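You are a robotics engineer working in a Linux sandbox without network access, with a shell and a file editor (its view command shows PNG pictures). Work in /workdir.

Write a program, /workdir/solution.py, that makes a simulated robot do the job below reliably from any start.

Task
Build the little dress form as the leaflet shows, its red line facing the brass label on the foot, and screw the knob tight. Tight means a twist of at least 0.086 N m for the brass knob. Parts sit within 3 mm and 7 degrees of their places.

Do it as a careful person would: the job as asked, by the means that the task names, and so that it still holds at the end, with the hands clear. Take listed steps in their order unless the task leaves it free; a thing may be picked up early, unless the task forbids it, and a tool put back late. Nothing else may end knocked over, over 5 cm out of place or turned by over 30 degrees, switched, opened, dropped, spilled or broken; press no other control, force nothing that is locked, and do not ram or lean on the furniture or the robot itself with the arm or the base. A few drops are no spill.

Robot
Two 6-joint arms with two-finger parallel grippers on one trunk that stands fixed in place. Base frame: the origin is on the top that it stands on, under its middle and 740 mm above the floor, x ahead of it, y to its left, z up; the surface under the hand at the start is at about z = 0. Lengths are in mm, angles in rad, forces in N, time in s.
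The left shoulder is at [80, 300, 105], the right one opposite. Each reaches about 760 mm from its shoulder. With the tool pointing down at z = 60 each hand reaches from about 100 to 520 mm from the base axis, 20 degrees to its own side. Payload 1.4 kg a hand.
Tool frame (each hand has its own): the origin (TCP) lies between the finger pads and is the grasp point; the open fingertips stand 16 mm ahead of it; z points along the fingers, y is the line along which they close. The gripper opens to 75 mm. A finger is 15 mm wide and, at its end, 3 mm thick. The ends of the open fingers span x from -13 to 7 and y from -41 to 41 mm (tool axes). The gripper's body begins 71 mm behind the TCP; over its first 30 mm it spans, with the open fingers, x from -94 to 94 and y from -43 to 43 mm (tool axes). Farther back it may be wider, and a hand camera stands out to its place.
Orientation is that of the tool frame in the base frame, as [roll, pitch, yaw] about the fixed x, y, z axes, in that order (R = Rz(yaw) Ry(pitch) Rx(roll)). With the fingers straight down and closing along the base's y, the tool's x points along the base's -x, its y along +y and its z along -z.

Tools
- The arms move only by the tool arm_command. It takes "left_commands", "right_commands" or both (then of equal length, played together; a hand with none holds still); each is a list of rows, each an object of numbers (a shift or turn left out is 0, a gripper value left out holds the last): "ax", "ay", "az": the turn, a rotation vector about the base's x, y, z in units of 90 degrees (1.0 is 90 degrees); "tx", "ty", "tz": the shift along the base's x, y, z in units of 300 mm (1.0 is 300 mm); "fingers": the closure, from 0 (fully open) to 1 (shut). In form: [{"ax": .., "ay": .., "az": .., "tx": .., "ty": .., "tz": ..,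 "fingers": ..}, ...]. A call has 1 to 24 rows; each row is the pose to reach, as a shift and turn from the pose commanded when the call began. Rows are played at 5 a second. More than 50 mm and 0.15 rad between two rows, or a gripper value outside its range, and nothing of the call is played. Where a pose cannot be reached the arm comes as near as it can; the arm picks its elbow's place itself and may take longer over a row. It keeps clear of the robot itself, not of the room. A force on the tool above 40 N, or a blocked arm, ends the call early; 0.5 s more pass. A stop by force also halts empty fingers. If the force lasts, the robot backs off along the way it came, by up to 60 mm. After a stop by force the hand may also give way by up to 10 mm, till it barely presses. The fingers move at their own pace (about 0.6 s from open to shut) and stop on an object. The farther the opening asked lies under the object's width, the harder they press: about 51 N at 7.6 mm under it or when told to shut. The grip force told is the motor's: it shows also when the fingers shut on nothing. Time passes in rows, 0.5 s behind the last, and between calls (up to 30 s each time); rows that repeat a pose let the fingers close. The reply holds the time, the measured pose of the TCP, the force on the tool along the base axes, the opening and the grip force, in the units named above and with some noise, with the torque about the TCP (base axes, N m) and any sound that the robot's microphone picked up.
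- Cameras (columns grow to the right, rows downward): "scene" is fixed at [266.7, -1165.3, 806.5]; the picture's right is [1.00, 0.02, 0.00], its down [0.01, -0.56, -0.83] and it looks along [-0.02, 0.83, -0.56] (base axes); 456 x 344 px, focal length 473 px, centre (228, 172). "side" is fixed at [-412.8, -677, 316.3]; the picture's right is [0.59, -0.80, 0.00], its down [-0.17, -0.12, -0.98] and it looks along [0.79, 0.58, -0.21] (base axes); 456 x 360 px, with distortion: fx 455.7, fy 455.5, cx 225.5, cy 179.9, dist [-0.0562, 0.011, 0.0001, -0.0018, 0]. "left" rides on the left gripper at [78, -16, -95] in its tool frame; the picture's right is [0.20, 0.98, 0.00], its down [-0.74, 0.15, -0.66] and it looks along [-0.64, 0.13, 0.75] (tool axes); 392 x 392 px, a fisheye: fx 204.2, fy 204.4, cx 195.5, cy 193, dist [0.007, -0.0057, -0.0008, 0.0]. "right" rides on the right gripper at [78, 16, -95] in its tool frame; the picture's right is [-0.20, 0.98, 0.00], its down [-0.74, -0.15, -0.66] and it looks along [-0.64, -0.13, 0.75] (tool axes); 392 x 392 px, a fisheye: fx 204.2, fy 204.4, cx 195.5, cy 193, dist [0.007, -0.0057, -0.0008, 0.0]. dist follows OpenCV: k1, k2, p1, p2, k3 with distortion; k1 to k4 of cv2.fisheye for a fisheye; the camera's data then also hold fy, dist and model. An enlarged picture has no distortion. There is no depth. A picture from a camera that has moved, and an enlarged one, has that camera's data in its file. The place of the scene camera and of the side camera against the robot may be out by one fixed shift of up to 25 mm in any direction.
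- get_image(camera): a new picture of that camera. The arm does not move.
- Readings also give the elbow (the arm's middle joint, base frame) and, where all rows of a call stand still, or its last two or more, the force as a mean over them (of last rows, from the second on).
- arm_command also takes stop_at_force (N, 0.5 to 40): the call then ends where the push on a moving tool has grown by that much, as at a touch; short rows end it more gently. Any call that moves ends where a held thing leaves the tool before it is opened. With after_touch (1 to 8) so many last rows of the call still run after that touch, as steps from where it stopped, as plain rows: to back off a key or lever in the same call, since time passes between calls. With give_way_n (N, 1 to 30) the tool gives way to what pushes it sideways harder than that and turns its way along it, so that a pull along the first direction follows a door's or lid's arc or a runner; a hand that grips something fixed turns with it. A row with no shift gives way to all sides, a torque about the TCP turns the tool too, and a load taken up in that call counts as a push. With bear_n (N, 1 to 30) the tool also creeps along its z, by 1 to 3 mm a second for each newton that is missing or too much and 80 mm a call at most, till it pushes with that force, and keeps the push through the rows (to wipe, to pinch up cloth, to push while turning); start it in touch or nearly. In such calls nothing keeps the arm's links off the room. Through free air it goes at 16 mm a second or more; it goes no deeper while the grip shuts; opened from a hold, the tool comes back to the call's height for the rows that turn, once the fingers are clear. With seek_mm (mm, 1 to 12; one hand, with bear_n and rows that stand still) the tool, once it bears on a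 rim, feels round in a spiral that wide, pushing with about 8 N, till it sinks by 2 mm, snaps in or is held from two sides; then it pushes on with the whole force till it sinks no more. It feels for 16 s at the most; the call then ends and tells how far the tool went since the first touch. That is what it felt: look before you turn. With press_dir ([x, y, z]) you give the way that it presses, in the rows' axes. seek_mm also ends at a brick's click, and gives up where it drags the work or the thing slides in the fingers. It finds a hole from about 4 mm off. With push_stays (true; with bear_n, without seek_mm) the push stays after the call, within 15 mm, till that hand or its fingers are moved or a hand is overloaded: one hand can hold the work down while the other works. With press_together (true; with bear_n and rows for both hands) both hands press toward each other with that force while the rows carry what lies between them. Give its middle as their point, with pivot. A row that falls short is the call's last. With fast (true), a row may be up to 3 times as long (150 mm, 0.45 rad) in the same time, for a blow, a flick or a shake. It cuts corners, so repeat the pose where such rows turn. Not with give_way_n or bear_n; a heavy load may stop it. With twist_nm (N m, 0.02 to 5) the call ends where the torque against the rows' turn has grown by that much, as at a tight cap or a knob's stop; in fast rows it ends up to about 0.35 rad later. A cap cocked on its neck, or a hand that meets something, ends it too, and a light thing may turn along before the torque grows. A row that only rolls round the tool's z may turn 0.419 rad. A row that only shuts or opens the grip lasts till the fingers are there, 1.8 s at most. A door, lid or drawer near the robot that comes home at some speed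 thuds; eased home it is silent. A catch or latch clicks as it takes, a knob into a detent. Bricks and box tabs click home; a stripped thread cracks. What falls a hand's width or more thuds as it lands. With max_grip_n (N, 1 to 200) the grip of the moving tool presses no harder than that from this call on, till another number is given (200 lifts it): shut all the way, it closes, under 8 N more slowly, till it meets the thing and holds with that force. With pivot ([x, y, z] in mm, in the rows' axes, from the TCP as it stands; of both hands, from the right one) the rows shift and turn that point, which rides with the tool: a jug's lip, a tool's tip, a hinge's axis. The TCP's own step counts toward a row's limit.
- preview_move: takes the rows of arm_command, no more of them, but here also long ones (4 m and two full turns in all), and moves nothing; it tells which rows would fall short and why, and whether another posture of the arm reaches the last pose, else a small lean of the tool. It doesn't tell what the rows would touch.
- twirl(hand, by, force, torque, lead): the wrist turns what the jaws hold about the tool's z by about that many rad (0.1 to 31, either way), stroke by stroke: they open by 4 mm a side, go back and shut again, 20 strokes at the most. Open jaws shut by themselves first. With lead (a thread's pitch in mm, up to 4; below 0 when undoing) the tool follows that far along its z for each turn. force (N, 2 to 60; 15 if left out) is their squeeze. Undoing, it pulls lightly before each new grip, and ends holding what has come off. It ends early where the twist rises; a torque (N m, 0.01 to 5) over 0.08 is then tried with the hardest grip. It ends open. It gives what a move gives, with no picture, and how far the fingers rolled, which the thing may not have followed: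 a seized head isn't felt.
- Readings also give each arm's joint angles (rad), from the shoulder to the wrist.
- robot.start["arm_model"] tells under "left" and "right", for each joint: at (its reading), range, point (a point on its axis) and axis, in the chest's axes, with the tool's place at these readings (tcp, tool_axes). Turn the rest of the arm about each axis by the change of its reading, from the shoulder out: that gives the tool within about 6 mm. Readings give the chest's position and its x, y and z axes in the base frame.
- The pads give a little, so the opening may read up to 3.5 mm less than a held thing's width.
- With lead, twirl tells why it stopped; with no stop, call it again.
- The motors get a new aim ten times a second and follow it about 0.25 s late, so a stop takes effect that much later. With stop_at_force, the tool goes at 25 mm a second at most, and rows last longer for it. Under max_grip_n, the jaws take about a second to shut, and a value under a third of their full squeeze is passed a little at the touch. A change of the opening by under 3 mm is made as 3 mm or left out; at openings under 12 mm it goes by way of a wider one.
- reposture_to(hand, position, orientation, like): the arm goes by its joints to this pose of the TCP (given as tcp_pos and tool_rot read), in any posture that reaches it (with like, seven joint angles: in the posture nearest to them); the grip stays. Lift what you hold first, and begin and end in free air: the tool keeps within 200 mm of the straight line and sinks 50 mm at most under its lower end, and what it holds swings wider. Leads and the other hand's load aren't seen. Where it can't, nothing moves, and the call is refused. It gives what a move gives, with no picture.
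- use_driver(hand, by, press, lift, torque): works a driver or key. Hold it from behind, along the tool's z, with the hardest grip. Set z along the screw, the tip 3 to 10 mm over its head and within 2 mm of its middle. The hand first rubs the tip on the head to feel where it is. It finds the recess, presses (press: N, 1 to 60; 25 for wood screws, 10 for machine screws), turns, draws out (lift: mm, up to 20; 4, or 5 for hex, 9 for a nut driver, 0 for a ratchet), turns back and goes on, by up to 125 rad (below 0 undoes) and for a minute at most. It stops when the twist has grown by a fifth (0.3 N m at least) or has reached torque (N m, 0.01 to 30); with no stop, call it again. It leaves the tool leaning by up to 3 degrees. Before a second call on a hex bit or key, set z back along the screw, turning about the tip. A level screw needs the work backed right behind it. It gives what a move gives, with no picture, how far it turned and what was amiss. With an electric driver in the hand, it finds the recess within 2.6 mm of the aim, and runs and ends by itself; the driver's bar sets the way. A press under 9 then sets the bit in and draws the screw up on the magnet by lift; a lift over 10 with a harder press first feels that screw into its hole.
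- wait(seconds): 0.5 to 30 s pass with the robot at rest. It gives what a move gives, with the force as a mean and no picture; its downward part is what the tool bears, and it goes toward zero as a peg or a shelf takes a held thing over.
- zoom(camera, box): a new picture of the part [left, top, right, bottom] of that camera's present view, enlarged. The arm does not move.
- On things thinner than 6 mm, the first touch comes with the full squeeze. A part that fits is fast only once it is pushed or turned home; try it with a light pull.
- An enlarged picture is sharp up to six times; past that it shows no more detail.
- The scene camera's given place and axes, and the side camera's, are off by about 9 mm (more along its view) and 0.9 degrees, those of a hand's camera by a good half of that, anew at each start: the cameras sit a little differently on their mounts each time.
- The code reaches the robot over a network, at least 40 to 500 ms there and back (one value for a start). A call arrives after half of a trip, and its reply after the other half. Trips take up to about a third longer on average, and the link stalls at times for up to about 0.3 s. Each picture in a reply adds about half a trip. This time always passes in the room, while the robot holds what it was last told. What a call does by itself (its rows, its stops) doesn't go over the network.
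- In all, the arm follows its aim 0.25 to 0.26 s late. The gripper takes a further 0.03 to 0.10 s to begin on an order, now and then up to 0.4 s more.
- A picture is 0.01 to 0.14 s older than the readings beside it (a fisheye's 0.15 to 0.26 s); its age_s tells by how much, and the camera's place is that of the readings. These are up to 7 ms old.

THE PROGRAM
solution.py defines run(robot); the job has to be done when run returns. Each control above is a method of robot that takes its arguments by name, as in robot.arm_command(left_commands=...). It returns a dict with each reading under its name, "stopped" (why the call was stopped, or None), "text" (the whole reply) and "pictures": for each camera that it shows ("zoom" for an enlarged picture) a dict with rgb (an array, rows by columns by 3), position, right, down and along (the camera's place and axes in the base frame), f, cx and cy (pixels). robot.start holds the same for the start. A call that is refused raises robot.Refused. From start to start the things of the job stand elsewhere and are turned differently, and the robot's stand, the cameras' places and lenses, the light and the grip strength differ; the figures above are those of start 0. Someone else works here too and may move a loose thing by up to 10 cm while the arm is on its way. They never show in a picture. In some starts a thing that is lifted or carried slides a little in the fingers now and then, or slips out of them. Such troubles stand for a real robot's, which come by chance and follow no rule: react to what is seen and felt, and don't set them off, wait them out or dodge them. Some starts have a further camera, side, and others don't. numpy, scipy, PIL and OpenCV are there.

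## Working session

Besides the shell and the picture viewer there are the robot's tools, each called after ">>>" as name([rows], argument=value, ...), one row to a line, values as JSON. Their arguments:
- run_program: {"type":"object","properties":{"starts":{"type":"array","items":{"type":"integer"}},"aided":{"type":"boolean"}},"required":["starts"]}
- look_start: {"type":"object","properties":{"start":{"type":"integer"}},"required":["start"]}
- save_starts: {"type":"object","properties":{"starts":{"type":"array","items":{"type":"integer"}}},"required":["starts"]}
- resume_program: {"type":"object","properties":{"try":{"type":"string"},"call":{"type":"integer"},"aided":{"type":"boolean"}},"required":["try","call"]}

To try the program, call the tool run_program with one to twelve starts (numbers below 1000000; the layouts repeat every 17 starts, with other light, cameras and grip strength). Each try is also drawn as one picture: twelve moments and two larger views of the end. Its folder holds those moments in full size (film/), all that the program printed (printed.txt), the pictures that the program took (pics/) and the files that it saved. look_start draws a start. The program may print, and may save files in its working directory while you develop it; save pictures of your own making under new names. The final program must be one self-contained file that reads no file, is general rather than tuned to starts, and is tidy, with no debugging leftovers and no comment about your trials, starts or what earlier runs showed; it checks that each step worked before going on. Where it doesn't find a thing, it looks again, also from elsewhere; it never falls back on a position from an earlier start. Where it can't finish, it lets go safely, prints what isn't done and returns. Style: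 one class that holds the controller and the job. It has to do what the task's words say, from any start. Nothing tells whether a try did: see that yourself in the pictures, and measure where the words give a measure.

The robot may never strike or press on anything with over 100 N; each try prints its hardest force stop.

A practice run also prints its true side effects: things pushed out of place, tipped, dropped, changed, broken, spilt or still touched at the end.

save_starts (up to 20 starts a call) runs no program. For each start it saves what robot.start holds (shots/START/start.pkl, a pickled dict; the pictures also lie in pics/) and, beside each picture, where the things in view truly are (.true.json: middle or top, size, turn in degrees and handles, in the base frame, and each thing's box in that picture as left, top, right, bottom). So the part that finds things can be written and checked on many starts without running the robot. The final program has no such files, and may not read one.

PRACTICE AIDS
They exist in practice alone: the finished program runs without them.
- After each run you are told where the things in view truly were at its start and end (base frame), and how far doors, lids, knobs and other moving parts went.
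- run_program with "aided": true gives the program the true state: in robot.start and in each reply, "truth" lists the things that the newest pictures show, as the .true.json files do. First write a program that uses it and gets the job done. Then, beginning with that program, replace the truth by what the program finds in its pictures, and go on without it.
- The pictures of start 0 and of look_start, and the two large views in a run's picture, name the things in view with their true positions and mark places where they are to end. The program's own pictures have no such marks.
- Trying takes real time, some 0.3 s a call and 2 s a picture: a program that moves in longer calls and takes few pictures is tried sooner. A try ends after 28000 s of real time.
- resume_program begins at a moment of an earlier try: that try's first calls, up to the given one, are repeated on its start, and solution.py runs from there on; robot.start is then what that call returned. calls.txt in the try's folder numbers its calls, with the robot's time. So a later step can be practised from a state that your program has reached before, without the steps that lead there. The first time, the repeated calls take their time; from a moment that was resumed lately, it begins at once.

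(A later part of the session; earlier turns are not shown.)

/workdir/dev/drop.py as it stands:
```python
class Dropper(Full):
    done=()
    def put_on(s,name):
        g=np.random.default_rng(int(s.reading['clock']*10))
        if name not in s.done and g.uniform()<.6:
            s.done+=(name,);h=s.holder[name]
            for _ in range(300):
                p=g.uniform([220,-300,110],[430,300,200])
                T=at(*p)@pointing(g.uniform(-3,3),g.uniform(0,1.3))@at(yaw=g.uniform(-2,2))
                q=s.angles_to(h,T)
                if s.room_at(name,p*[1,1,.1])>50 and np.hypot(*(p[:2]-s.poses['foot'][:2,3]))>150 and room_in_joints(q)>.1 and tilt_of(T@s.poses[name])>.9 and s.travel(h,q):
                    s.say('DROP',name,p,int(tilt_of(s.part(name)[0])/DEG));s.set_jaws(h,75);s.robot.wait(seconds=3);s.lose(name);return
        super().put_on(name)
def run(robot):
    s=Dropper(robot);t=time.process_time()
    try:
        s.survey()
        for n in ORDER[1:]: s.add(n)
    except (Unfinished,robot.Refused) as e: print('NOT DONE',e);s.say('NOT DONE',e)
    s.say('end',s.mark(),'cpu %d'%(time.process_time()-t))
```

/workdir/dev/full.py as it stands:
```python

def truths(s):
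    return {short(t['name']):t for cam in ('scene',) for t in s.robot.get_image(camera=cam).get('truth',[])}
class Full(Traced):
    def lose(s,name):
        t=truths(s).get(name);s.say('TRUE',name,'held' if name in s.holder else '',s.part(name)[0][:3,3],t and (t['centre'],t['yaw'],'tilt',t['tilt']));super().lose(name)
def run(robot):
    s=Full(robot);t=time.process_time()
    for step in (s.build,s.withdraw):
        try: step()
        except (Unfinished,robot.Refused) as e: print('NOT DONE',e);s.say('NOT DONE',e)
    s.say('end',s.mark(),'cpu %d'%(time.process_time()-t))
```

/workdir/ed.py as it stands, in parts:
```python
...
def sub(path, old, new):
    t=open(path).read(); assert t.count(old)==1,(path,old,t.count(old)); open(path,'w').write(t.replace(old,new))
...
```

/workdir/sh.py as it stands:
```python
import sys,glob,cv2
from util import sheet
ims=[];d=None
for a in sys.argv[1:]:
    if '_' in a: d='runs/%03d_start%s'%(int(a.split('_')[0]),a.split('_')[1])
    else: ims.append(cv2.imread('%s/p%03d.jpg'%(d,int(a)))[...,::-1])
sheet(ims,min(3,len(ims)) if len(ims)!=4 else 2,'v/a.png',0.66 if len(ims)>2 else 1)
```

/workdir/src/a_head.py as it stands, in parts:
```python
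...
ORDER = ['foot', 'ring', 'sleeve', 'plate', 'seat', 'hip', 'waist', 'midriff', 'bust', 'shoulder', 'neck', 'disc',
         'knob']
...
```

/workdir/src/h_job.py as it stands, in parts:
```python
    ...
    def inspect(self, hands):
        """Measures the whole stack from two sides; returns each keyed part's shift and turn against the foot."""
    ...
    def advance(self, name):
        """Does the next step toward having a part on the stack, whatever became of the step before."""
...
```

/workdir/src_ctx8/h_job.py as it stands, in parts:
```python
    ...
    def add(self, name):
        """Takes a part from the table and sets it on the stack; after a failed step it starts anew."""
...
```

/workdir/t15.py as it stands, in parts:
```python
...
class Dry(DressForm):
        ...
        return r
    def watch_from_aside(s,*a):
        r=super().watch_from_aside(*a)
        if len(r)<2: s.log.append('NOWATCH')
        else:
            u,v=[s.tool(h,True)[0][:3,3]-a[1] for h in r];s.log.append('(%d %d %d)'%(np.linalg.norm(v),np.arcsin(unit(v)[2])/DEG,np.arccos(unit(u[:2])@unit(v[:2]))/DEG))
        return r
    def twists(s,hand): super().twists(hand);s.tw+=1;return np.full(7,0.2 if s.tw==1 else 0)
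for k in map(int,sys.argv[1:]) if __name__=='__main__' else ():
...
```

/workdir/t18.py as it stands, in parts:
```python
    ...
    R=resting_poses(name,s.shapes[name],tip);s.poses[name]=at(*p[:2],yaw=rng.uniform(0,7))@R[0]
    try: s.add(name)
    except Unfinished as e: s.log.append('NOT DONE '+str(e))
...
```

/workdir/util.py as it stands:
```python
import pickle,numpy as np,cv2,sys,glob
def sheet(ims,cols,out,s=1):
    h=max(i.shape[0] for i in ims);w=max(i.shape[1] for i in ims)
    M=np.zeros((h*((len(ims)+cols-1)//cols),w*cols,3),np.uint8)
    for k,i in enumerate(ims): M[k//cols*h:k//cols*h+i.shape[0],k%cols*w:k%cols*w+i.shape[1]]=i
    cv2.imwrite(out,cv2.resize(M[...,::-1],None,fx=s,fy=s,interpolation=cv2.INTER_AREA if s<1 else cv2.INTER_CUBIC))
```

```bash
cd /workdir; cut -c1-150 runs/051_start47/log.txt | head -40
```

```text
         left knob False True [ 128.44  -37.98 -231.31  -41.88   79.29   -1.31] [296.09 229.46 222.9 ] [261.89  99.85  50.67]
       p227 l knob 0.95
  1142 put_on knob #846
  1142  move FAILED left
  1142  move FAILED left
         left foot False None [-1.46 -6.06 37.82 -0.34  0.05  0.18] [296.09 229.46 222.9 ] [290.07 230.78 319.72]
        p228 l
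  1150  arrive left [ 3.1  -0.14 -9.78]
         left knob False True [ 0.16  2.44 27.36 -2.21  0.14  0.59] [296.09 229.46 222.9 ] [298.62 229.4  309.26]
        p229 l knob 0.93
         left knob False True [ 0.3   2.69 26.71 -2.45  0.11  0.48] [296.09 229.46 222.9 ] [298.87 229.28 308.6 ]
         left shoulder False True [-0.3   2.59 28.93 -2.35  0.06  0.48] [296.1  229.37 222.74] [298.83 229.74 310.66]
         right knob False True [-0.24  3.07 29.14 -2.39  0.05  0.4 ] [296.12 229.36 222.78] [299.32 229.68 310.91]
         right shoulder False True [-0.26  3.07 29.3  -2.45  0.03  0.53] [296.18 229.27 222.77] [299.34 229.67 311.07]
         left knob True True [-0.27  3.1  29.26 -2.47 -0.02  0.24] [296.19 229.28 222.77] [299.39 229.68 311.02]
         left shoulder True True [-0.34  3.16 29.23 -2.48 -0.03  0.26] [296.14 229.23 222.78] [299.39 229.68 311.  ]
         right knob True True [-0.34  3.15 29.25 -2.48 -0.02  0.2 ] [296.14 229.21 222.78] [299.37 229.67 311.03]
         right shoulder True True [-0.34  3.13 29.25 -2.47 -0.02  0.2 ] [296.15 229.22 222.79] [299.37 229.67 311.03]
        p230 l knob 0.95 shou 0.94 knob 0.96 stud 1.00
        p231 r knob 1.00 shou 0.98 knob 1.00 stud 0.93
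  1157  watch True [-0.34  3.13 29.25 -2.47 -0.02  0.2 ] F [-0.4, -0.3, -0.6] 
  1164  press (2, 2)  6.7 [ 0.23  0.49 12.97 -0.1   0.03 -0.05] F [-0.1, -0.4, -0.1]
  1170  press (2, 2)  5.0 [-0.47  0.2  13.13 -0.08 -0.03 -0.01] F [-0.3, -0.9, 1.1]
         left knob False True [-0.44  0.26 13.12  0.15 -0.05 -0.02] [296.16 229.21 222.79] [296.49 229.69 294.9 ]
         left shoulder False True [-1.03 -0.45 15.81  0.28 -0.03 -0.16] [296.28 229.08 222.61] [295.98 230.14 297.42]
         right knob False True [-1.01 -0.32 15.83  0.31  0.01 -0.32] [296.29 229.06 222.61] [296.11 230.1  297.44]
         right shoulder False True [-0.95 -0.11 15.75  0.3   0.06 -0.3 ] [296.22 229.12 222.62] [296.22 230.11 297.37]
         left knob True True [-0.94 -0.09 15.75  0.46  0.02 -0.4 ] [296.23 229.12 222.62] [296.24 230.1  297.37]
         left shoulder True True [-1.1  -0.51 15.82  0.53  0.01 -0.4 ] [296.56 229.01 222.59] [296.23 230.11 297.41]
         right knob True True [-1.1  -0.51 15.8   0.52  0.06 -0.51] [296.56 229.   222.59] [296.23 230.09 297.38]
         right shoulder True True [-1.03 -0.1  15.82  0.47  0.07 -0.51] [296.25 229.06 222.58] [296.26 230.1  297.4 ]
        p232 l knob 0.96 shou 0.93 knob 0.96 stud 0.98
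        p233 r knob 1.00 shou 0.95 knob 1.00 stud 0.82
  1170  watch True [-1.03 -0.1  15.82  0.47  0.07 -0.51] F [-0.3, -0.9, 1.1] 
  1178  press (2, 2)  4.1 [ 1.18 -0.7  14.13 -0.23 -0.16 -0.28] F [0.4, 1.2, 1.9]
         left knob False True [ 1.18 -0.69 14.15 -0.06 -0.22 -0.36] [296.26 229.06 222.58] [295.74 227.87 295.73]
         left shoulder False True [-0.15 -0.83 16.11 -0.14 -0.19 -0.2 ] [296.36 228.72 222.46] [295.58 228.86 297.57]
         right knob False True [-0.14 -0.83 16.1  -0.17 -0.16 -0.28] [296.36 228.7  222.44] [295.57 228.83 297.54]
         right shoulder False True [-0.07 -0.48 16.06 -0.15 -0.13 -0.26] [296.21 228.75 222.44] [295.77 228.81 297.51]
         left knob True True [-0.07 -0.48 16.07 -0.04 -0.16 -0.35] [296.22 228.75 222.44] [295.78 228.81 297.52]
```

```bash
cd /workdir; PYTHONPATH=. python - <<'E'
from ed import *
sub('t15.py',"def twists(s,hand): super().twists(hand);s.tw+=1;return np.full(7,0.2 if s.tw==1 else 0)","def inspect(s,hand): super().inspect(hand);s.tw+=1;return np.ones((7,2))*.5,np.full(7,0.2 if s.tw==1 else 0)")
sub('t15.py',"""def watch_from_aside(s,*a):
        r=super().watch_from_aside(*a)""","""def watch_from_aside(s,*a,**k):
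        r=super().watch_from_aside(*a,**k)""")
sub('t18.py',"try: s.add(name)","try: [s.advance(name) for _ in range(24) if name not in s.built]")
sub('dev/drop.py',"for n in ORDER[1:]: s.add(n)","for _ in range(150):\n            if len(s.built)<13: s.advance(ORDER[len(s.built)])")
E
python t15.py 2 9 | cut -c1-400; ./mk dev/tools.py dev/trace.py dev/full.py
```

```text
2 263 201 20s rinl:1.00 (223 6 82) slel:0.99 (126 12 111) plal:0.96 (179 1 77) seal:0.95 (182 4 89) hipr>:0.71 hipl:0.96 (154 3 86) wail:0.87 (145 1 97) midr>:0.70 midl:0.96 (159 2 78) busl>:0.65 busl:0.88 (162 8 83) shor>:0.70 shol:0.93 (196 3 92) necl:0.95 (165 5 87) disl:0.88 (129 11 104) knol:0.60 (128 4 84) (141 11 100)
9 213 177 10s rinr:0.81 (200 6 92) slel:1.00 (132 7 100) plar:0.89 (161 5 87) seal:0.85 (163 7 92) hipr:0.86 (219 3 91) wail:0.51 (181 7 96) midr:0.93 (125 3 90) busr:0.91 (136 9 101) shor:0.68 (166 3 88) necr:0.94 (149 7 98) disr:0.96 (125 14 77) knol:0.82 (147 4 87) (169 7 92)
```

>>> run_program(starts=[53,54,55,56,57,58,59,60,61,62,63,64], aided=true)

```text
start 53: the program ran to its end; ended at 1607 s after 965 calls; force stops 0; side effects: none; picture: runs/052_start53/film.png
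truly, at the start (base frame, mm): iron foot middle [324.0, 233.0, 42.0], turned -167.0 degrees; felt ring middle [382.0, 5.0, 9.0], turned 169.0 degrees; turned sleeve middle [426.0, 113.0, 18.0], turned 175.0 degrees; oval plate middle [180.0, -22.0, 11.0], turned -76.0 degrees; seat section middle [360.0, 421.0, 18.0], turned -158.0 degrees; hip section middle [422.0, -152.0, 19.0], turned -18.0 degrees; waist section middle [462.0, 279.0, 18.0], turned -83.0 degrees; midriff section middle [270.0, -158.0, 18.0], turned -13.0 degrees; bust section middle [237.0, 367.0, 20.0], turned -4.0 degrees; shoulder section middle [256.0, -251.0, 36.0], turned -14.0 degrees; neck section middle [211.0, 87.0, 9.0], turned -103.0 degrees; neck disc middle [198.0, 214.0, 5.0], turned 35.0 degrees; brass knob middle [481.0, 144.0, 11.0], turned -117.0 degrees; figure card middle [595.0, -188.0, 120.0], turned -93.0 degrees; leaflet middle [643.0, 451.0, 133.0], turned -92.0 degrees
truly, at the end (base frame, mm): iron foot middle [324.0, 233.0, 42.0], turned -167.0 degrees; felt ring middle [325.0, 233.0, 29.0], turned -163.0 degrees; turned sleeve middle [325.0, 233.0, 56.0], turned -173.0 degrees; oval plate middle [324.0, 233.0, 85.0], turned 8.0 degrees; seat section middle [325.0, 231.0, 104.0], turned -174.0 degrees; hip section middle [325.0, 231.0, 131.0], turned -176.0 degrees; waist section middle [325.0, 232.0, 158.0], turned -179.0 degrees; midriff section middle [325.0, 234.0, 184.0], turned 179.0 degrees; bust section middle [325.0, 236.0, 212.0], turned 177.0 degrees; shoulder section middle [325.0, 235.0, 258.0], turned 175.0 degrees; neck section middle [325.0, 232.0, 262.0], turned -64.0 degrees; neck disc middle [325.0, 232.0, 276.0], turned -18.0 degrees;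 brass knob middle [325.0, 233.0, 295.0], turned 126.0 degrees
NOT DONE the knob is not seen on its stud

start 54: the program ran to its end; ended at 2335 s after 1313 calls; force stops 0; side effects: none; picture: runs/052_start54/film.png
truly, at the start (base frame, mm): iron foot middle [221.0, 195.0, 42.0], turned -150.0 degrees; felt ring middle [489.0, 79.0, 9.0], turned -88.0 degrees; turned sleeve middle [468.0, 207.0, 18.0], turned 9.0 degrees; oval plate middle [223.0, 24.0, 11.0], turned 8.0 degrees; seat section middle [257.0, 469.0, 18.0], turned 86.0 degrees; hip section middle [421.0, -103.0, 19.0], turned -77.0 degrees; waist section middle [398.0, 93.0, 18.0], turned -102.0 degrees; midriff section middle [161.0, -173.0, 18.0], turned -85.0 degrees; bust section middle [379.0, 211.0, 20.0], turned -117.0 degrees; shoulder section middle [280.0, -279.0, 36.0], turned 5.0 degrees; neck section middle [552.0, 155.0, 9.0], turned 63.0 degrees; neck disc middle [305.0, 336.0, 5.0], turned -30.0 degrees; brass knob middle [308.0, 18.0, 11.0], turned 32.0 degrees; leaflet middle [665.0, 429.0, 133.0], turned -90.0 degrees; figure card middle [652.0, -71.0, 120.0], turned -96.0 degrees
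truly, at the end (base frame, mm): iron foot middle [221.0, 195.0, 42.0], turned -150.0 degrees; felt ring middle [222.0, 195.0, 29.0], turned -69.0 degrees; turned sleeve middle [221.0, 195.0, 56.0], turned 7.0 degrees; oval plate middle [221.0, 195.0, 85.0], turned 29.0 degrees; seat section middle [222.0, 193.0, 104.0], turned -153.0 degrees; hip section middle [223.0, 193.0, 131.0], turned -153.0 degrees; waist section middle [222.0, 194.0, 158.0], turned -154.0 degrees; midriff section middle [221.0, 196.0, 184.0], turned -153.0 degrees; bust section middle [220.0, 199.0, 212.0], turned -152.0 degrees; shoulder section middle [221.0, 198.0, 258.0], turned -152.0 degrees; neck section middle [221.0, 196.0, 262.0], turned 44.0 degrees; neck disc middle [221.0, 197.0, 276.0], turned -80.0 degrees; brass knob middle [222.0, 196.0, 299.0], turned -75.0 degrees

start 55: the program ran to its end; ended at 2203 s after 1229 calls; force stops 0; side effects: none; picture: runs/052_start55/film.png
truly, at the start (base frame, mm): iron foot middle [407.0, 90.0, 42.0], turned 19.0 degrees; felt ring middle [147.0, 117.0, 9.0], turned -154.0 degrees; turned sleeve middle [151.0, 285.0, 18.0], turned 150.0 degrees; oval plate middle [277.0, -310.0, 11.0], turned -59.0 degrees; seat section middle [306.0, 466.0, 18.0], turned -7.0 degrees; hip section middle [422.0, -250.0, 19.0], turned 178.0 degrees; waist section middle [314.0, 335.0, 18.0], turned 41.0 degrees; midriff section middle [267.0, -198.0, 18.0], turned 110.0 degrees; bust section middle [255.0, 191.0, 20.0], turned -88.0 degrees; shoulder section middle [281.0, -68.0, 36.0], turned -16.0 degrees; neck section middle [236.0, 18.0, 9.0], turned 104.0 degrees; neck disc middle [121.0, 450.0, 5.0], turned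 112.0 degrees; brass knob middle [181.0, -111.0, 11.0], turned -153.0 degrees; leaflet middle [613.0, 392.0, 133.0], turned -88.0 degrees; figure card middle [625.0, -128.0, 120.0], turned -90.0 degrees
truly, at the end (base frame, mm): iron foot middle [407.0, 91.0, 42.0], turned 17.0 degrees; felt ring middle [407.0, 91.0, 29.0], turned 168.0 degrees; turned sleeve middle [406.0, 91.0, 56.0], turned -160.0 degrees; oval plate middle [406.0, 91.0, 85.0], turned 16.0 degrees; seat section middle [405.0, 93.0, 104.0], turned 15.0 degrees; hip section middle [405.0, 93.0, 131.0], turned 14.0 degrees; waist section middle [405.0, 92.0, 158.0], turned 14.0 degrees; midriff section middle [406.0, 90.0, 184.0], turned 15.0 degrees; bust section middle [407.0, 88.0, 212.0], turned 14.0 degrees; shoulder section middle [407.0, 89.0, 258.0], turned 16.0 degrees; neck section middle [406.0, 90.0, 262.0], turned 134.0 degrees; neck disc middle [405.0, 91.0, 276.0], turned 5.0 degrees; brass knob middle [406.0, 91.0, 295.0], turned -161.0 degrees

start 56: the program ran to its end; ended at 1819 s after 1135 calls; force stops 0; side effects: none; picture: runs/052_start56/film.png
truly, at the start (base frame, mm): iron foot middle [440.0, -38.0, 42.0], turned -46.0 degrees; felt ring middle [194.0, -282.0, 9.0], turned -102.0 degrees; turned sleeve middle [135.0, 182.0, 18.0], turned -23.0 degrees; oval plate middle [159.0, -116.0, 11.0], turned -134.0 degrees; seat section middle [299.0, 393.0, 18.0], turned 83.0 degrees; hip section middle [601.0, -390.0, 19.0], turned -168.0 degrees; waist section middle [445.0, 163.0, 18.0], turned -65.0 degrees; midriff section middle [429.0, -223.0, 18.0], turned 180.0 degrees; bust section middle [330.0, 254.0, 20.0], turned -43.0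 degrees; shoulder section middle [244.0, 116.0, 36.0], turned -145.0 degrees; neck section middle [279.0, -73.0, 9.0], turned -85.0 degrees; neck disc middle [332.0, 134.0, 5.0], turned 148.0 degrees; brass knob middle [481.0, -310.0, 11.0], turned 143.0 degrees; leaflet middle [649.0, 311.0, 133.0], turned -91.0 degrees; figure card middle [654.0, -206.0, 120.0], turned -91.0 degrees
truly, at the end (base frame, mm): iron foot middle [440.0, -38.0, 42.0], turned -46.0 degrees; felt ring middle [441.0, -37.0, 29.0], turned -31.0 degrees; turned sleeve middle [440.0, -38.0, 56.0], turned -47.0 degrees; oval plate middle [440.0, -38.0, 85.0], turned -47.0 degrees; seat section middle [441.0, -37.0, 104.0], turned -46.0 degrees; hip section middle [441.0, -37.0, 131.0], turned -48.0 degrees; waist section middle [440.0, -37.0, 158.0], turned -47.0 degrees; midriff section middle [439.0, -39.0, 184.0], turned -45.0 degrees; bust section middle [438.0, -40.0, 212.0], turned -45.0 degrees; shoulder section middle [439.0, -39.0, 258.0], turned -45.0 degrees; neck section middle [440.0, -38.0, 262.0], turned -89.0 degrees; neck disc middle [441.0, -38.0, 276.0], turned -175.0 degrees; brass knob middle [440.0, -38.0, 295.0], turned -165.0 degrees

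start 57: the program ran to its end; ended at 2047 s after 1393 calls; force stops 0; side effects: none; picture: runs/052_start57/film.png
truly, at the start (base frame, mm): iron foot middle [185.0, 157.0, 42.0], turned -109.0 degrees; felt ring middle [450.0, -308.0, 9.0], turned 133.0 degrees; turned sleeve middle [338.0, 217.0, 18.0], turned -93.0 degrees; oval plate middle [404.0, 91.0, 11.0], turned 40.0 degrees; seat section middle [486.0, 369.0, 18.0], turned 82.0 degrees; hip section middle [411.0, -23.0, 19.0], turned 135.0 degrees; waist section middle [564.0, 42.0, 18.0], turned 160.0 degrees; midriff section middle [333.0, -195.0, 18.0], turned 159.0 degrees; bust section middle [415.0, 519.0, 20.0], turned -153.0 degrees; shoulder section middle [166.0, -152.0, 36.0], turned -78.0 degrees; neck section middle [314.0, 66.0, 9.0], turned -23.0 degrees; neck disc middle [206.0, 315.0, 5.0], turned 23.0 degrees; brass knob middle [385.0, 236.0, 11.0], turned 5.0 degrees; leaflet middle [661.0, 441.0, 133.0], turned -90.0 degrees; figure card middle [668.0, -138.0, 120.0], turned -93.0 degrees
truly, at the end (base frame, mm): iron foot middle [185.0, 157.0, 42.0], turned -109.0 degrees; felt ring middle [186.0, 158.0, 29.0], turned -151.0 degrees; turned sleeve middle [186.0, 158.0, 56.0], turned -79.0 degrees; oval plate middle [185.0, 158.0, 85.0], turned 71.0 degrees; seat section middle [188.0, 157.0, 104.0], turned -110.0 degrees; hip section middle [188.0, 157.0, 131.0], turned -110.0 degrees; waist section middle [187.0, 157.0, 158.0], turned -110.0 degrees; midriff section middle [186.0, 157.0, 184.0], turned -110.0 degrees; bust section middle [184.0, 158.0, 212.0], turned -110.0 degrees; shoulder section middle [321.0, 2.0, 19.0], turned -168.0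 degrees; neck section middle [321.0, 7.0, 19.0], turned 21.0 degrees; neck disc middle [318.0, 21.0, 16.0], turned 61.0 degrees; brass knob middle [312.0, 44.0, 11.0], turned -163.0 degrees
NOT DONE the knob does not go on

start 58: the program ran to its end; ended at 1726 s after 996 calls; force stops 0; side effects: none; picture: runs/052_start58/film.png
truly, at the start (base frame, mm): iron foot middle [379.0, 25.0, 42.0], turned 87.0 degrees; felt ring middle [518.0, 48.0, 9.0], turned -86.0 degrees; turned sleeve middle [196.0, 271.0, 18.0], turned 68.0 degrees; oval plate middle [227.0, -35.0, 11.0], turned 61.0 degrees; seat section middle [502.0, 158.0, 18.0], turned 81.0 degrees; hip section middle [451.0, -325.0, 19.0], turned 23.0 degrees; waist section middle [236.0, 106.0, 18.0], turned -147.0 degrees; midriff section middle [81.0, -141.0, 18.0], turned -165.0 degrees; bust section middle [336.0, 485.0, 20.0], turned -116.0 degrees; shoulder section middle [357.0, -220.0, 36.0], turned -91.0 degrees; neck section middle [428.0, 244.0, 9.0], turned -142.0 degrees; neck disc middle [364.0, 206.0, 5.0], turned -179.0 degrees; brass knob middle [460.0, -110.0, 11.0], turned -17.0 degrees; leaflet middle [654.0, 346.0, 133.0], turned -91.0 degrees; figure card middle [640.0, -158.0, 120.0], turned -88.0 degrees
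truly, at the end (base frame, mm): iron foot middle [379.0, 25.0, 42.0], turned 87.0 degrees; felt ring middle [379.0, 24.0, 29.0], turned -93.0 degrees; turned sleeve middle [379.0, 25.0, 56.0], turned 47.0 degrees; oval plate middle [379.0, 25.0, 85.0], turned 87.0 degrees; seat section middle [377.0, 25.0, 104.0], turned 86.0 degrees; hip section middle [377.0, 25.0, 131.0], turned 84.0 degrees; waist section middle [377.0, 25.0, 158.0], turned 84.0 degrees; midriff section middle [379.0, 25.0, 184.0], turned 86.0 degrees; bust section middle [382.0, 24.0, 212.0], turned 86.0 degrees; shoulder section middle [381.0, 25.0, 258.0], turned 88.0 degrees; neck section middle [379.0, 25.0, 262.0], turned -175.0 degrees; neck disc middle [379.0, 24.0, 276.0], turned -178.0 degrees; brass knob middle [379.0, 25.0, 295.0], turned 116.0 degrees

start 59: the program ran to its end; ended at 2125 s after 1144 calls; force stops 0; side effects: none; picture: runs/052_start59/film.png
truly, at the start (base frame, mm): iron foot middle [401.0, 4.0, 42.0], turned -15.0 degrees; felt ring middle [181.0, 41.0, 9.0], turned 29.0 degrees; turned sleeve middle [143.0, 381.0, 18.0], turned 102.0 degrees; oval plate middle [293.0, -266.0, 11.0], turned 88.0 degrees; seat section middle [447.0, 481.0, 18.0], turned -51.0 degrees; hip section middle [445.0, -144.0, 19.0], turned -36.0 degrees; waist section middle [472.0, 236.0, 18.0], turned -173.0 degrees; midriff section middle [205.0, -212.0, 18.0], turned -100.0 degrees; bust section middle [575.0, 90.0, 20.0], turned -172.0 degrees; shoulder section middle [236.0, 183.0, 36.0], turned -178.0 degrees; neck section middle [342.0, 401.0, 9.0], turned -161.0 degrees; neck disc middle [252.0, 468.0, 5.0], turned -81.0 degrees; brass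 knob middle [317.0, 193.0, 11.0], turned 154.0 degrees; leaflet middle [644.0, 445.0, 133.0], turned -92.0 degrees; figure card middle [662.0, -143.0, 120.0], turned -93.0 degrees
truly, at the end (base frame, mm): iron foot middle [406.0, 18.0, 42.0], turned -64.0 degrees; felt ring middle [406.0, 18.0, 29.0], turned -5.0 degrees; turned sleeve middle [406.0, 18.0, 56.0], turned -77.0 degrees; oval plate middle [406.0, 18.0, 85.0], turned 112.0 degrees; seat section middle [408.0, 19.0, 104.0], turned -67.0 degrees; hip section middle [408.0, 19.0, 131.0], turned -69.0 degrees; waist section middle [407.0, 18.0, 158.0], turned -71.0 degrees; midriff section middle [406.0, 17.0, 184.0], turned -72.0 degrees; bust section middle [404.0, 17.0, 212.0], turned -74.0 degrees; shoulder section middle [405.0, 17.0, 258.0], turned -76.0 degrees; neck section middle [406.0, 17.0, 262.0], turned 62.0 degrees; neck disc middle [407.0, 18.0, 276.0], turned 102.0 degrees; brass knob middle [407.0, 17.0, 295.0], turned 39.0 degrees
NOT DONE the stack cannot be seen for the last check

start 60: the program ran to its end; ended at 1780 s after 1146 calls; force stops 0; side effects: none; picture: runs/052_start60/film.png
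truly, at the start (base frame, mm): iron foot middle [318.0, -103.0, 42.0], turned 5.0 degrees; felt ring middle [149.0, -372.0, 9.0], turned -1.0 degrees; turned sleeve middle [430.0, -61.0, 18.0], turned 61.0 degrees; oval plate middle [453.0, -164.0, 11.0], turned -78.0 degrees; seat section middle [344.0, 318.0, 18.0], turned 79.0 degrees; hip section middle [502.0, -285.0, 19.0], turned 102.0 degrees; waist section middle [342.0, 209.0, 18.0], turned 164.0 degrees; midriff section middle [420.0, -469.0, 18.0], turned 27.0 degrees; bust section middle [119.0, 146.0, 20.0], turned 149.0 degrees; shoulder section middle [379.0, -303.0, 36.0], turned -97.0 degrees; neck section middle [161.0, -55.0, 9.0], turned 106.0 degrees; neck disc middle [330.0, 34.0, 5.0], turned 172.0 degrees; brass knob middle [393.0, 107.0, 11.0], turned -86.0 degrees; leaflet middle [653.0, 226.0, 133.0], turned -90.0 degrees; figure card middle [658.0, -186.0, 120.0], turned -86.0 degrees
truly, at the end (base frame, mm): iron foot middle [318.0, -103.0, 42.0], turned 5.0 degrees; felt ring middle [318.0, -103.0, 29.0], turned 109.0 degrees; turned sleeve middle [319.0, -102.0, 56.0], turned 60.0 degrees; oval plate middle [319.0, -102.0, 85.0], turned -175.0 degrees; seat section middle [318.0, -100.0, 104.0], turned 4.0 degrees; hip section middle [318.0, -100.0, 131.0], turned 2.0 degrees; waist section middle [318.0, -101.0, 158.0], turned 2.0 degrees; midriff section middle [318.0, -103.0, 184.0], turned 0.0 degrees; bust section middle [319.0, -104.0, 212.0], turned 0.0 degrees; shoulder section middle [319.0, -103.0, 258.0], turned 0.0 degrees; neck section middle [319.0, -102.0, 262.0], turned 73.0 degrees; neck disc middle [318.0, -101.0, 276.0], turned 160.0 degrees; brass knob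 middle [319.0, -101.0, 295.0], turned 115.0 degrees

start 61: the program ran to its end; ended at 1927 s after 1047 calls; force stops 0; side effects: none; picture: runs/052_start61/film.png
truly, at the start (base frame, mm): iron foot middle [134.0, 128.0, 42.0], turned -157.0 degrees; felt ring middle [330.0, -180.0, 9.0], turned -92.0 degrees; turned sleeve middle [267.0, 74.0, 18.0], turned -105.0 degrees; oval plate middle [372.0, -41.0, 11.0], turned -35.0 degrees; seat section middle [244.0, 582.0, 18.0], turned -34.0 degrees; hip section middle [438.0, -158.0, 19.0], turned -77.0 degrees; waist section middle [273.0, 269.0, 18.0], turned -77.0 degrees; midriff section middle [342.0, 110.0, 18.0], turned 116.0 degrees; bust section middle [421.0, 450.0, 20.0], turned 180.0 degrees; shoulder section middle [182.0, -29.0, 36.0], turned -55.0 degrees; neck section middle [424.0, 114.0, 9.0], turned -75.0 degrees; neck disc middle [160.0, 255.0, 5.0], turned -74.0 degrees; brass knob middle [482.0, 83.0, 11.0], turned -145.0 degrees; leaflet middle [609.0, 470.0, 133.0], turned -90.0 degrees; figure card middle [620.0, -58.0, 120.0], turned -90.0 degrees
truly, at the end (base frame, mm): iron foot middle [157.0, 174.0, 42.0], turned -163.0 degrees; felt ring middle [157.0, 174.0, 29.0], turned -33.0 degrees; turned sleeve middle [158.0, 174.0, 56.0], turned -67.0 degrees; oval plate middle [157.0, 173.0, 85.0], turned 16.0 degrees; seat section middle [158.0, 172.0, 104.0], turned -164.0 degrees; hip section middle [158.0, 172.0, 131.0], turned -164.0 degrees; waist section middle [158.0, 174.0, 158.0], turned -165.0 degrees; midriff section middle [157.0, 175.0, 184.0], turned -165.0 degrees; bust section middle [156.0, 177.0, 212.0], turned -165.0 degrees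; shoulder section middle [156.0, 176.0, 258.0], turned -165.0 degrees; neck section middle [157.0, 174.0, 262.0], turned -86.0 degrees; brass knob middle [482.0, 83.0, 11.0], turned -145.0 degrees
NOT DONE neither hand can bring the disc to the stack

start 62: the program ran to its end; ended at 1764 s after 1089 calls; force stops 0; side effects: none; picture: runs/052_start62/film.png
truly, at the start (base frame, mm): iron foot middle [325.0, -13.0, 42.0], turned -88.0 degrees; felt ring middle [316.0, -376.0, 9.0], turned 156.0 degrees; turned sleeve middle [148.0, 212.0, 18.0], turned 122.0 degrees; oval plate middle [409.0, -238.0, 11.0], turned 86.0 degrees; seat section middle [267.0, 452.0, 18.0], turned 150.0 degrees; hip section middle [307.0, -169.0, 19.0], turned -179.0 degrees; waist section middle [186.0, 117.0, 18.0], turned 145.0 degrees; midriff section middle [519.0, -9.0, 18.0], turned -143.0 degrees; bust section middle [424.0, 309.0, 20.0], turned -79.0 degrees; shoulder section middle [182.0, -77.0, 36.0], turned 91.0 degrees; neck section middle [339.0, 255.0, 9.0], turned 159.0 degrees; neck disc middle [382.0, 82.0, 5.0], turned -5.0 degrees; brass knob middle [430.0, 150.0, 11.0], turned -17.0 degrees; figure card middle [550.0, -241.0, 120.0], turned -90.0 degrees; leaflet middle [579.0, 297.0, 133.0], turned -88.0 degrees
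truly, at the end (base frame, mm): iron foot middle [288.0, -59.0, 42.0], turned -94.0 degrees; felt ring middle [289.0, -58.0, 29.0], turned -140.0 degrees; turned sleeve middle [289.0, -58.0, 56.0], turned 40.0 degrees; oval plate middle [288.0, -59.0, 85.0], turned 87.0 degrees; seat section middle [290.0, -59.0, 104.0], turned -93.0 degrees; hip section middle [290.0, -59.0, 131.0], turned -95.0 degrees; waist section middle [289.0, -59.0, 158.0], turned -93.0 degrees; midriff section middle [286.0, -58.0, 184.0], turned -94.0 degrees; bust section middle [284.0, -58.0, 212.0], turned -94.0 degrees; shoulder section middle [285.0, -59.0, 258.0], turned -93.0 degrees; neck section middle [287.0, -59.0, 262.0], turned 134.0 degrees; neck disc middle [286.0, -59.0, 276.0], turned 73.0 degrees; brass knob middle [287.0, -59.0, 295.0], turned 180.0 degrees

start 63: the program ran to its end; ended at 1886 s after 1083 calls; force stops 0; side effects: none; picture: runs/052_start63/film.png
truly, at the start (base frame, mm): iron foot middle [184.0, -38.0, 42.0], turned 40.0 degrees; felt ring middle [399.0, -31.0, 9.0], turned 1.0 degrees; turned sleeve middle [241.0, 135.0, 18.0], turned 38.0 degrees; oval plate middle [31.0, -118.0, 11.0], turned 101.0 degrees; seat section middle [241.0, 423.0, 18.0], turned -95.0 degrees; hip section middle [177.0, -370.0, 19.0], turned 145.0 degrees; waist section middle [340.0, 207.0, 18.0], turned -132.0 degrees; midriff section middle [362.0, -274.0, 18.0], turned 52.0 degrees; bust section middle [335.0, 328.0, 20.0], turned -118.0 degrees; shoulder section middle [204.0, -184.0, 36.0], turned 9.0 degrees; neck section middle [105.0, 144.0, 9.0], turned -83.0 degrees; neck disc middle [334.0, 96.0, 5.0], turned 69.0 degrees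; brass knob middle [386.0, -115.0, 11.0], turned 68.0 degrees; leaflet middle [559.0, 320.0, 133.0], turned -90.0 degrees; figure card middle [567.0, -195.0, 120.0], turned -92.0 degrees
truly, at the end (base frame, mm): iron foot middle [184.0, -38.0, 42.0], turned 40.0 degrees; felt ring middle [184.0, -39.0, 29.0], turned -18.0 degrees; turned sleeve middle [185.0, -38.0, 56.0], turned 35.0 degrees; oval plate middle [184.0, -38.0, 85.0], turned -140.0 degrees; seat section middle [183.0, -36.0, 104.0], turned 39.0 degrees; hip section middle [183.0, -36.0, 131.0], turned 37.0 degrees; waist section middle [184.0, -37.0, 158.0], turned 38.0 degrees; midriff section middle [186.0, -38.0, 184.0], turned 39.0 degrees; bust section middle [187.0, -39.0, 212.0], turned 39.0 degrees; shoulder section middle [187.0, -38.0, 258.0], turned 39.0 degrees; neck section middle [186.0, -37.0, 262.0], turned -108.0 degrees; neck disc middle [185.0, -36.0, 276.0], turned 18.0 degrees; brass knob middle [186.0, -37.0, 295.0], turned 73.0 degrees

start 64: the program ran to its end; ended at 1707 s after 1050 calls; force stops 0; side effects: none; picture: runs/052_start64/film.png
truly, at the start (base frame, mm): iron foot middle [298.0, 233.0, 42.0], turned -90.0 degrees; felt ring middle [233.0, 15.0, 9.0], turned -71.0 degrees; turned sleeve middle [459.0, 181.0, 18.0], turned 88.0 degrees; oval plate middle [402.0, 84.0, 11.0], turned 103.0 degrees; seat section middle [361.0, 446.0, 18.0], turned -113.0 degrees; hip section middle [132.0, 43.0, 19.0], turned 32.0 degrees; waist section middle [483.0, 303.0, 18.0], turned 51.0 degrees; midriff section middle [260.0, -226.0, 18.0], turned -131.0 degrees; bust section middle [482.0, 444.0, 20.0], turned -92.0 degrees; shoulder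 section middle [487.0, -88.0, 36.0], turned 2.0 degrees; neck section middle [309.0, 338.0, 9.0], turned 100.0 degrees; neck disc middle [198.0, 313.0, 5.0], turned 162.0 degrees; brass knob middle [510.0, 85.0, 11.0], turned 115.0 degrees; leaflet middle [659.0, 420.0, 133.0], turned -90.0 degrees; figure card middle [668.0, -142.0, 120.0], turned -93.0 degrees
truly, at the end (base frame, mm): iron foot middle [298.0, 233.0, 42.0], turned -90.0 degrees; felt ring middle [297.0, 232.0, 29.0], turned -26.0 degrees; turned sleeve middle [298.0, 233.0, 56.0], turned 91.0 degrees; oval plate middle [299.0, 232.0, 88.0], turned 90.0 degrees; seat section middle [305.0, 232.0, 106.0], turned -92.0 degrees; hip section middle [310.0, 232.0, 133.0], turned -94.0 degrees; waist section middle [314.0, 232.0, 159.0], turned -96.0 degrees; midriff section middle [317.0, 232.0, 185.0], turned -98.0 degrees; bust section middle [320.0, 232.0, 213.0], turned -100.0 degrees; shoulder section middle [330.0, 232.0, 258.0], turned -101.0 degrees; neck section middle [333.0, 231.0, 262.0], turned 141.0 degrees; neck disc middle [336.0, 231.0, 276.0], turned -106.0 degrees; brass knob middle [339.0, 231.0, 294.0], turned 149.0 degrees
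NOT DONE the knob is not seen on its stud
```

```bash
cd /workdir; for k in 53 54; do echo == $k; sed -n '/ screw /,$p' runs/052_start$k/log.txt | grep -v -E '^ *p[0-9]| gap [0-9]' | cut -c1-120 | tail -22; done; tail -12 runs/052_start53/log.txt | cut -c1-120
```

```text
== 53
  1450  swing True [0.02, 0.0, 0.07] [-0.4, -4.2, 0.3] #889
  1457  knob_gap 0.75 [325.59 236.11 282.79] 2
  1467  swing True [0.02, -0.04, 0.05] [-0.4, -4.3, -0.6] #896
  1474  knob_gap 0.50 [325.76 236.03 282.52] 2
  1484  swing True [0.01, -0.08, 0.04] [-0.1, -3.5, 0.3] #903
  1491  knob_gap 0.32 [325.61 236.05 282.36] 2
  1502  swing True [0.0, -0.01, 0.09] [-0.8, -3.4, -0.6] #910
  1509  knob_gap 0.05 [325.91 235.97 282.05] 2
  1521  STOPPED stopped in row 20 (right hand): the torque grew by the amount asked; the commanded pose is now the measu
  1522  swing False [-0.04, -0.04, 0.14] [0.6, 0.2, -0.6] #918
  1529  knob_gap -0.02 [326.49 235.99 281.95] 2
  1539  swing True [0.0, -0.08, 0.26] [0.1, -4.4, 0.3] #926
  1545 straighten right #929
  1554  arrive right [-5.06  5.44  7.98]
  1562  arrive left [-1.65  0.09  7.18]
  1569  arrive right [-5.34  6.88 -5.27]
  1577  arrive right [-4.73  3.33  4.57]
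  1580  arrive right [ 3.6  -4.41 -4.76]
  1582  inspect twists [ -5.   -7.5 -10.  -12.5 -15.  -17.2 -18.9] [ 0.09 -0.22] max 0.7 true [-0.81  0.18] max 1.0 yaws
  1591  knob_gap -0.04 [327.23 235.81 281.75] 1
  1593  NOT DONE the knob is not seen on its stud
  1606  end #965 cpu 129
== 54
  2058  knob_gap 2.98 [216.28 191.59 283.87] 1
  2085  arrive right [-1.82  2.23  7.03]
  2089  arrive left [-4.54 -8.27  2.03]
  2115  inspect twists [ -0.3  -2.   -3.7 -17.    1.1   3.3   2.2] [-3.63  2.53] max 4.9 true [-1.97  0.77] max 2.1 yaws
  2123  knob_gap 3.10 [216.16 191.58 284.19] 1
  2126  knob_gap 3.19 [216.22 191.94 284.28] 1
  2153  take_view FAILED left
  2168  take_view FAILED left
  2187  inspect twists [ 0.1 -0.9 -0.8 -2.7  2.9  4.2  2.1] [0.26 2.5 ] max 2.5 true [-1.07  0.27] max 1.6 yaws [1, -1, 
  2195  knob_gap 3.23 [216.29 192.01 284.36] 1
  2197  knob_gap 3.37 [216.4  192.08 284.51] 1
  2225  arrive right [-6.29  2.52  4.21]
  2251  arrive right [-0.56  1.28  7.18]
  2254  arrive right [ 4.46 -3.68 -7.17]
  2256  inspect twists [-0.4 -0.8  0.7  1.4  4.3  2.2  0.9] [3.25 4.7 ] max 5.8 true [-1.    0.27] max 1.6 yaws [0, -2, 
  2266  knob_gap 3.25 [216.14 192.18 284.34] 1
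  2268  knob_gap 3.29 [216.18 192.26 284.4 ] 1
  2296  take_view FAILED left
  2314  take_view FAILED left
  2330  arrive right [-3.14 -0.76  8.55]
  2332  inspect twists [-2.3 -2.5 -1.8 -1.3 -0.5 -2.  -2.2] [ 1.73 -0.04] max 1.7 true [-1.43 -0.6 ] max 1.6 yaws [-1, -
  2335 end #1313 cpu 140
        p275 r wais 1.00 midr 0.98
        p276 r bust 1.00 shou 1.00
  1577  arrive right [-4.73  3.33  4.57]
  1580  arrive right [ 3.6  -4.41 -4.76]
  1582  inspect twists [ -5.   -7.5 -10.  -12.5 -15.  -17.2 -18.9] [ 0.09 -0.22] max 0.7 true [-0.81  0.18] max 1.0 yaws
        p277 r disc 0.97 neck 1.00 knob 0.98
  1591  knob_gap -0.04 [327.23 235.81 281.75] 1
        p278 r disc 0.99 knob 1.00
        p279 r disc 0.99 knob 0.99
        p280 r disc 0.99 knob 0.99
  1593  NOT DONE the knob is not seen on its stud
  1606  end #965 cpu 129
```

```bash
cd /workdir; sed -n '/ screw /,/straighten/p' runs/052_start54/log.txt | grep -v -E '^ *p[0-9]| gap [0-9]' | cut -c1-110 | head -60; python sh.py 52_53 277 278
```

```text
  1494 screw right #908
  1507  arrive right [ -0.38   1.75 -12.42]
  1507  knob_gap 5.44 [217.55 191.74 286.23] 1
  1512  arrive left [3.01 7.18 7.49]
  1515  knob_gap 5.42 [218.29 192.72 286.17] 2
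  1526  STOPPED stopped in row 17 (right hand): the torque grew by the amount asked; the commanded pose is now
  1527  swing False [-0.03, 0.04, 0.03] [0.1, -0.3, 1.2] #921
  1535  knob_gap 3.46 [216.14 185.39 283.98] 2
  1546  STOPPED stopped in row 17 (right hand): the torque grew by the amount asked; the commanded pose is now
  1547  swing False [0.1, 0.06, 0.17] [0.9, -0.7, -0.5] #930
  1554  knob_gap 2.04 [214.45 185.51 282.64] 2
  1566  STOPPED stopped in row 17 (right hand): the torque grew by the amount asked; the commanded pose is now
  1567  swing False [0.08, -0.01, 0.02] [-0.5, 0.5, -0.1] #939
  1575  knob_gap 1.46 [218.9  185.95 282.19] 2
  1586  STOPPED stopped in row 17 (right hand): the torque grew by the amount asked; the commanded pose is now
  1586  swing False [0.12, -0.01, 0.17] [-0.1, -1.2, 0.1] #948
  1594  knob_gap 1.38 [218.62 185.82 282.13] 2
  1604  STOPPED stopped in row 18 (right hand): the torque grew by the amount asked; the commanded pose is now
  1604  OUT OF REACH
  1605  swing False [0.1, -0.02, 0.19] [0.5, -0.4, 0.2] #957
  1613  knob_gap 1.54 [218.54 185.9  282.35] 2
  1620  STOPPED stopped in row 4 (right hand): the torque grew by the amount asked; the commanded pose is now 
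  1621  swing False [0.01, -0.03, -0.01] [-0.3, -0.5, 0.4] #966
  1626  knob_gap 1.81 [217.77 186.4  282.6 ] 2
  1636  STOPPED stopped in row 18 (right hand): the torque grew by the amount asked; the commanded pose is now
  1636  OUT OF REACH
  1637  swing False [0.14, 0.09, 0.28] [0.2, -1.1, -0.3] #975
  1645  knob_gap 1.70 [218.13 186.25 282.5 ] 2
  1655  STOPPED stopped in row 18 (right hand): the torque grew by the amount asked; the commanded pose is now
  1655  OUT OF REACH
  1656  swing False [0.1, -0.01, 0.13] [0.8, -0.9, -0.1] #984
  1664  knob_gap 1.64 [218.4  186.53 282.44] 2
  1674  STOPPED stopped in row 18 (right hand): the torque grew by the amount asked; the commanded pose is now
  1674  OUT OF REACH
  1675  swing False [0.04, -0.04, 0.13] [-0.1, -0.5, -0.5] #993
  1683  knob_gap 1.63 [218.18 186.78 282.41] 2
  1693  STOPPED stopped in row 19 (right hand): the torque grew by the amount asked; the commanded pose is now
  1693  OUT OF REACH
  1694  swing False [0.05, 0.05, 0.18] [0.5, -0.1, -0.1] #1002
  1701  knob_gap 1.63 [217.93 186.92 282.4 ] 2
  1712  STOPPED stopped in row 18 (right hand): the torque grew by the amount asked; the commanded pose is now
  1712  OUT OF REACH
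  1713  swing False [0.04, -0.04, 0.08] [0.1, -0.5, 0.3] #1011
  1721  knob_gap 1.58 [218.14 187.25 282.35] 2
  1731  STOPPED stopped in row 19 (right hand): the torque grew by the amount asked; the commanded pose is now
  1731  OUT OF REACH
  1732  swing False [0.05, 0.05, 0.06] [-0.6, 0.5, -0.3] #1020
  1740  knob_gap 1.43 [218.05 187.38 282.18] 2
  1749  OUT OF REACH
  1750  swing False [0.28, -0.07, 0.38] [-0.2, -2.3, -0.3] #1029
  1758  knob_gap 1.27 [218.04 187.34 282.01] 2
  1768  STOPPED stopped in row 19 (right hand): the torque grew by the amount asked; the commanded pose is now
  1768  OUT OF REACH
  1770  swing False [0.02, 0.02, 0.08] [0.3, -0.7, -0.6] #1038
  1777  knob_gap 1.15 [218.03 187.09 281.87] 2
  1787  STOPPED stopped in row 19 (right hand): the torque grew by the amount asked; the commanded pose is now
  1787  OUT OF REACH
  1788  swing False [0.02, 0.0, 0.08] [0.1, -1.7, 0.3] #1047
  1796  knob_gap 1.00 [218.07 187.37 281.68] 2
  1806  STOPPED stopped in row 19 (right hand): the torque grew by the amount asked; the commanded pose is now
```

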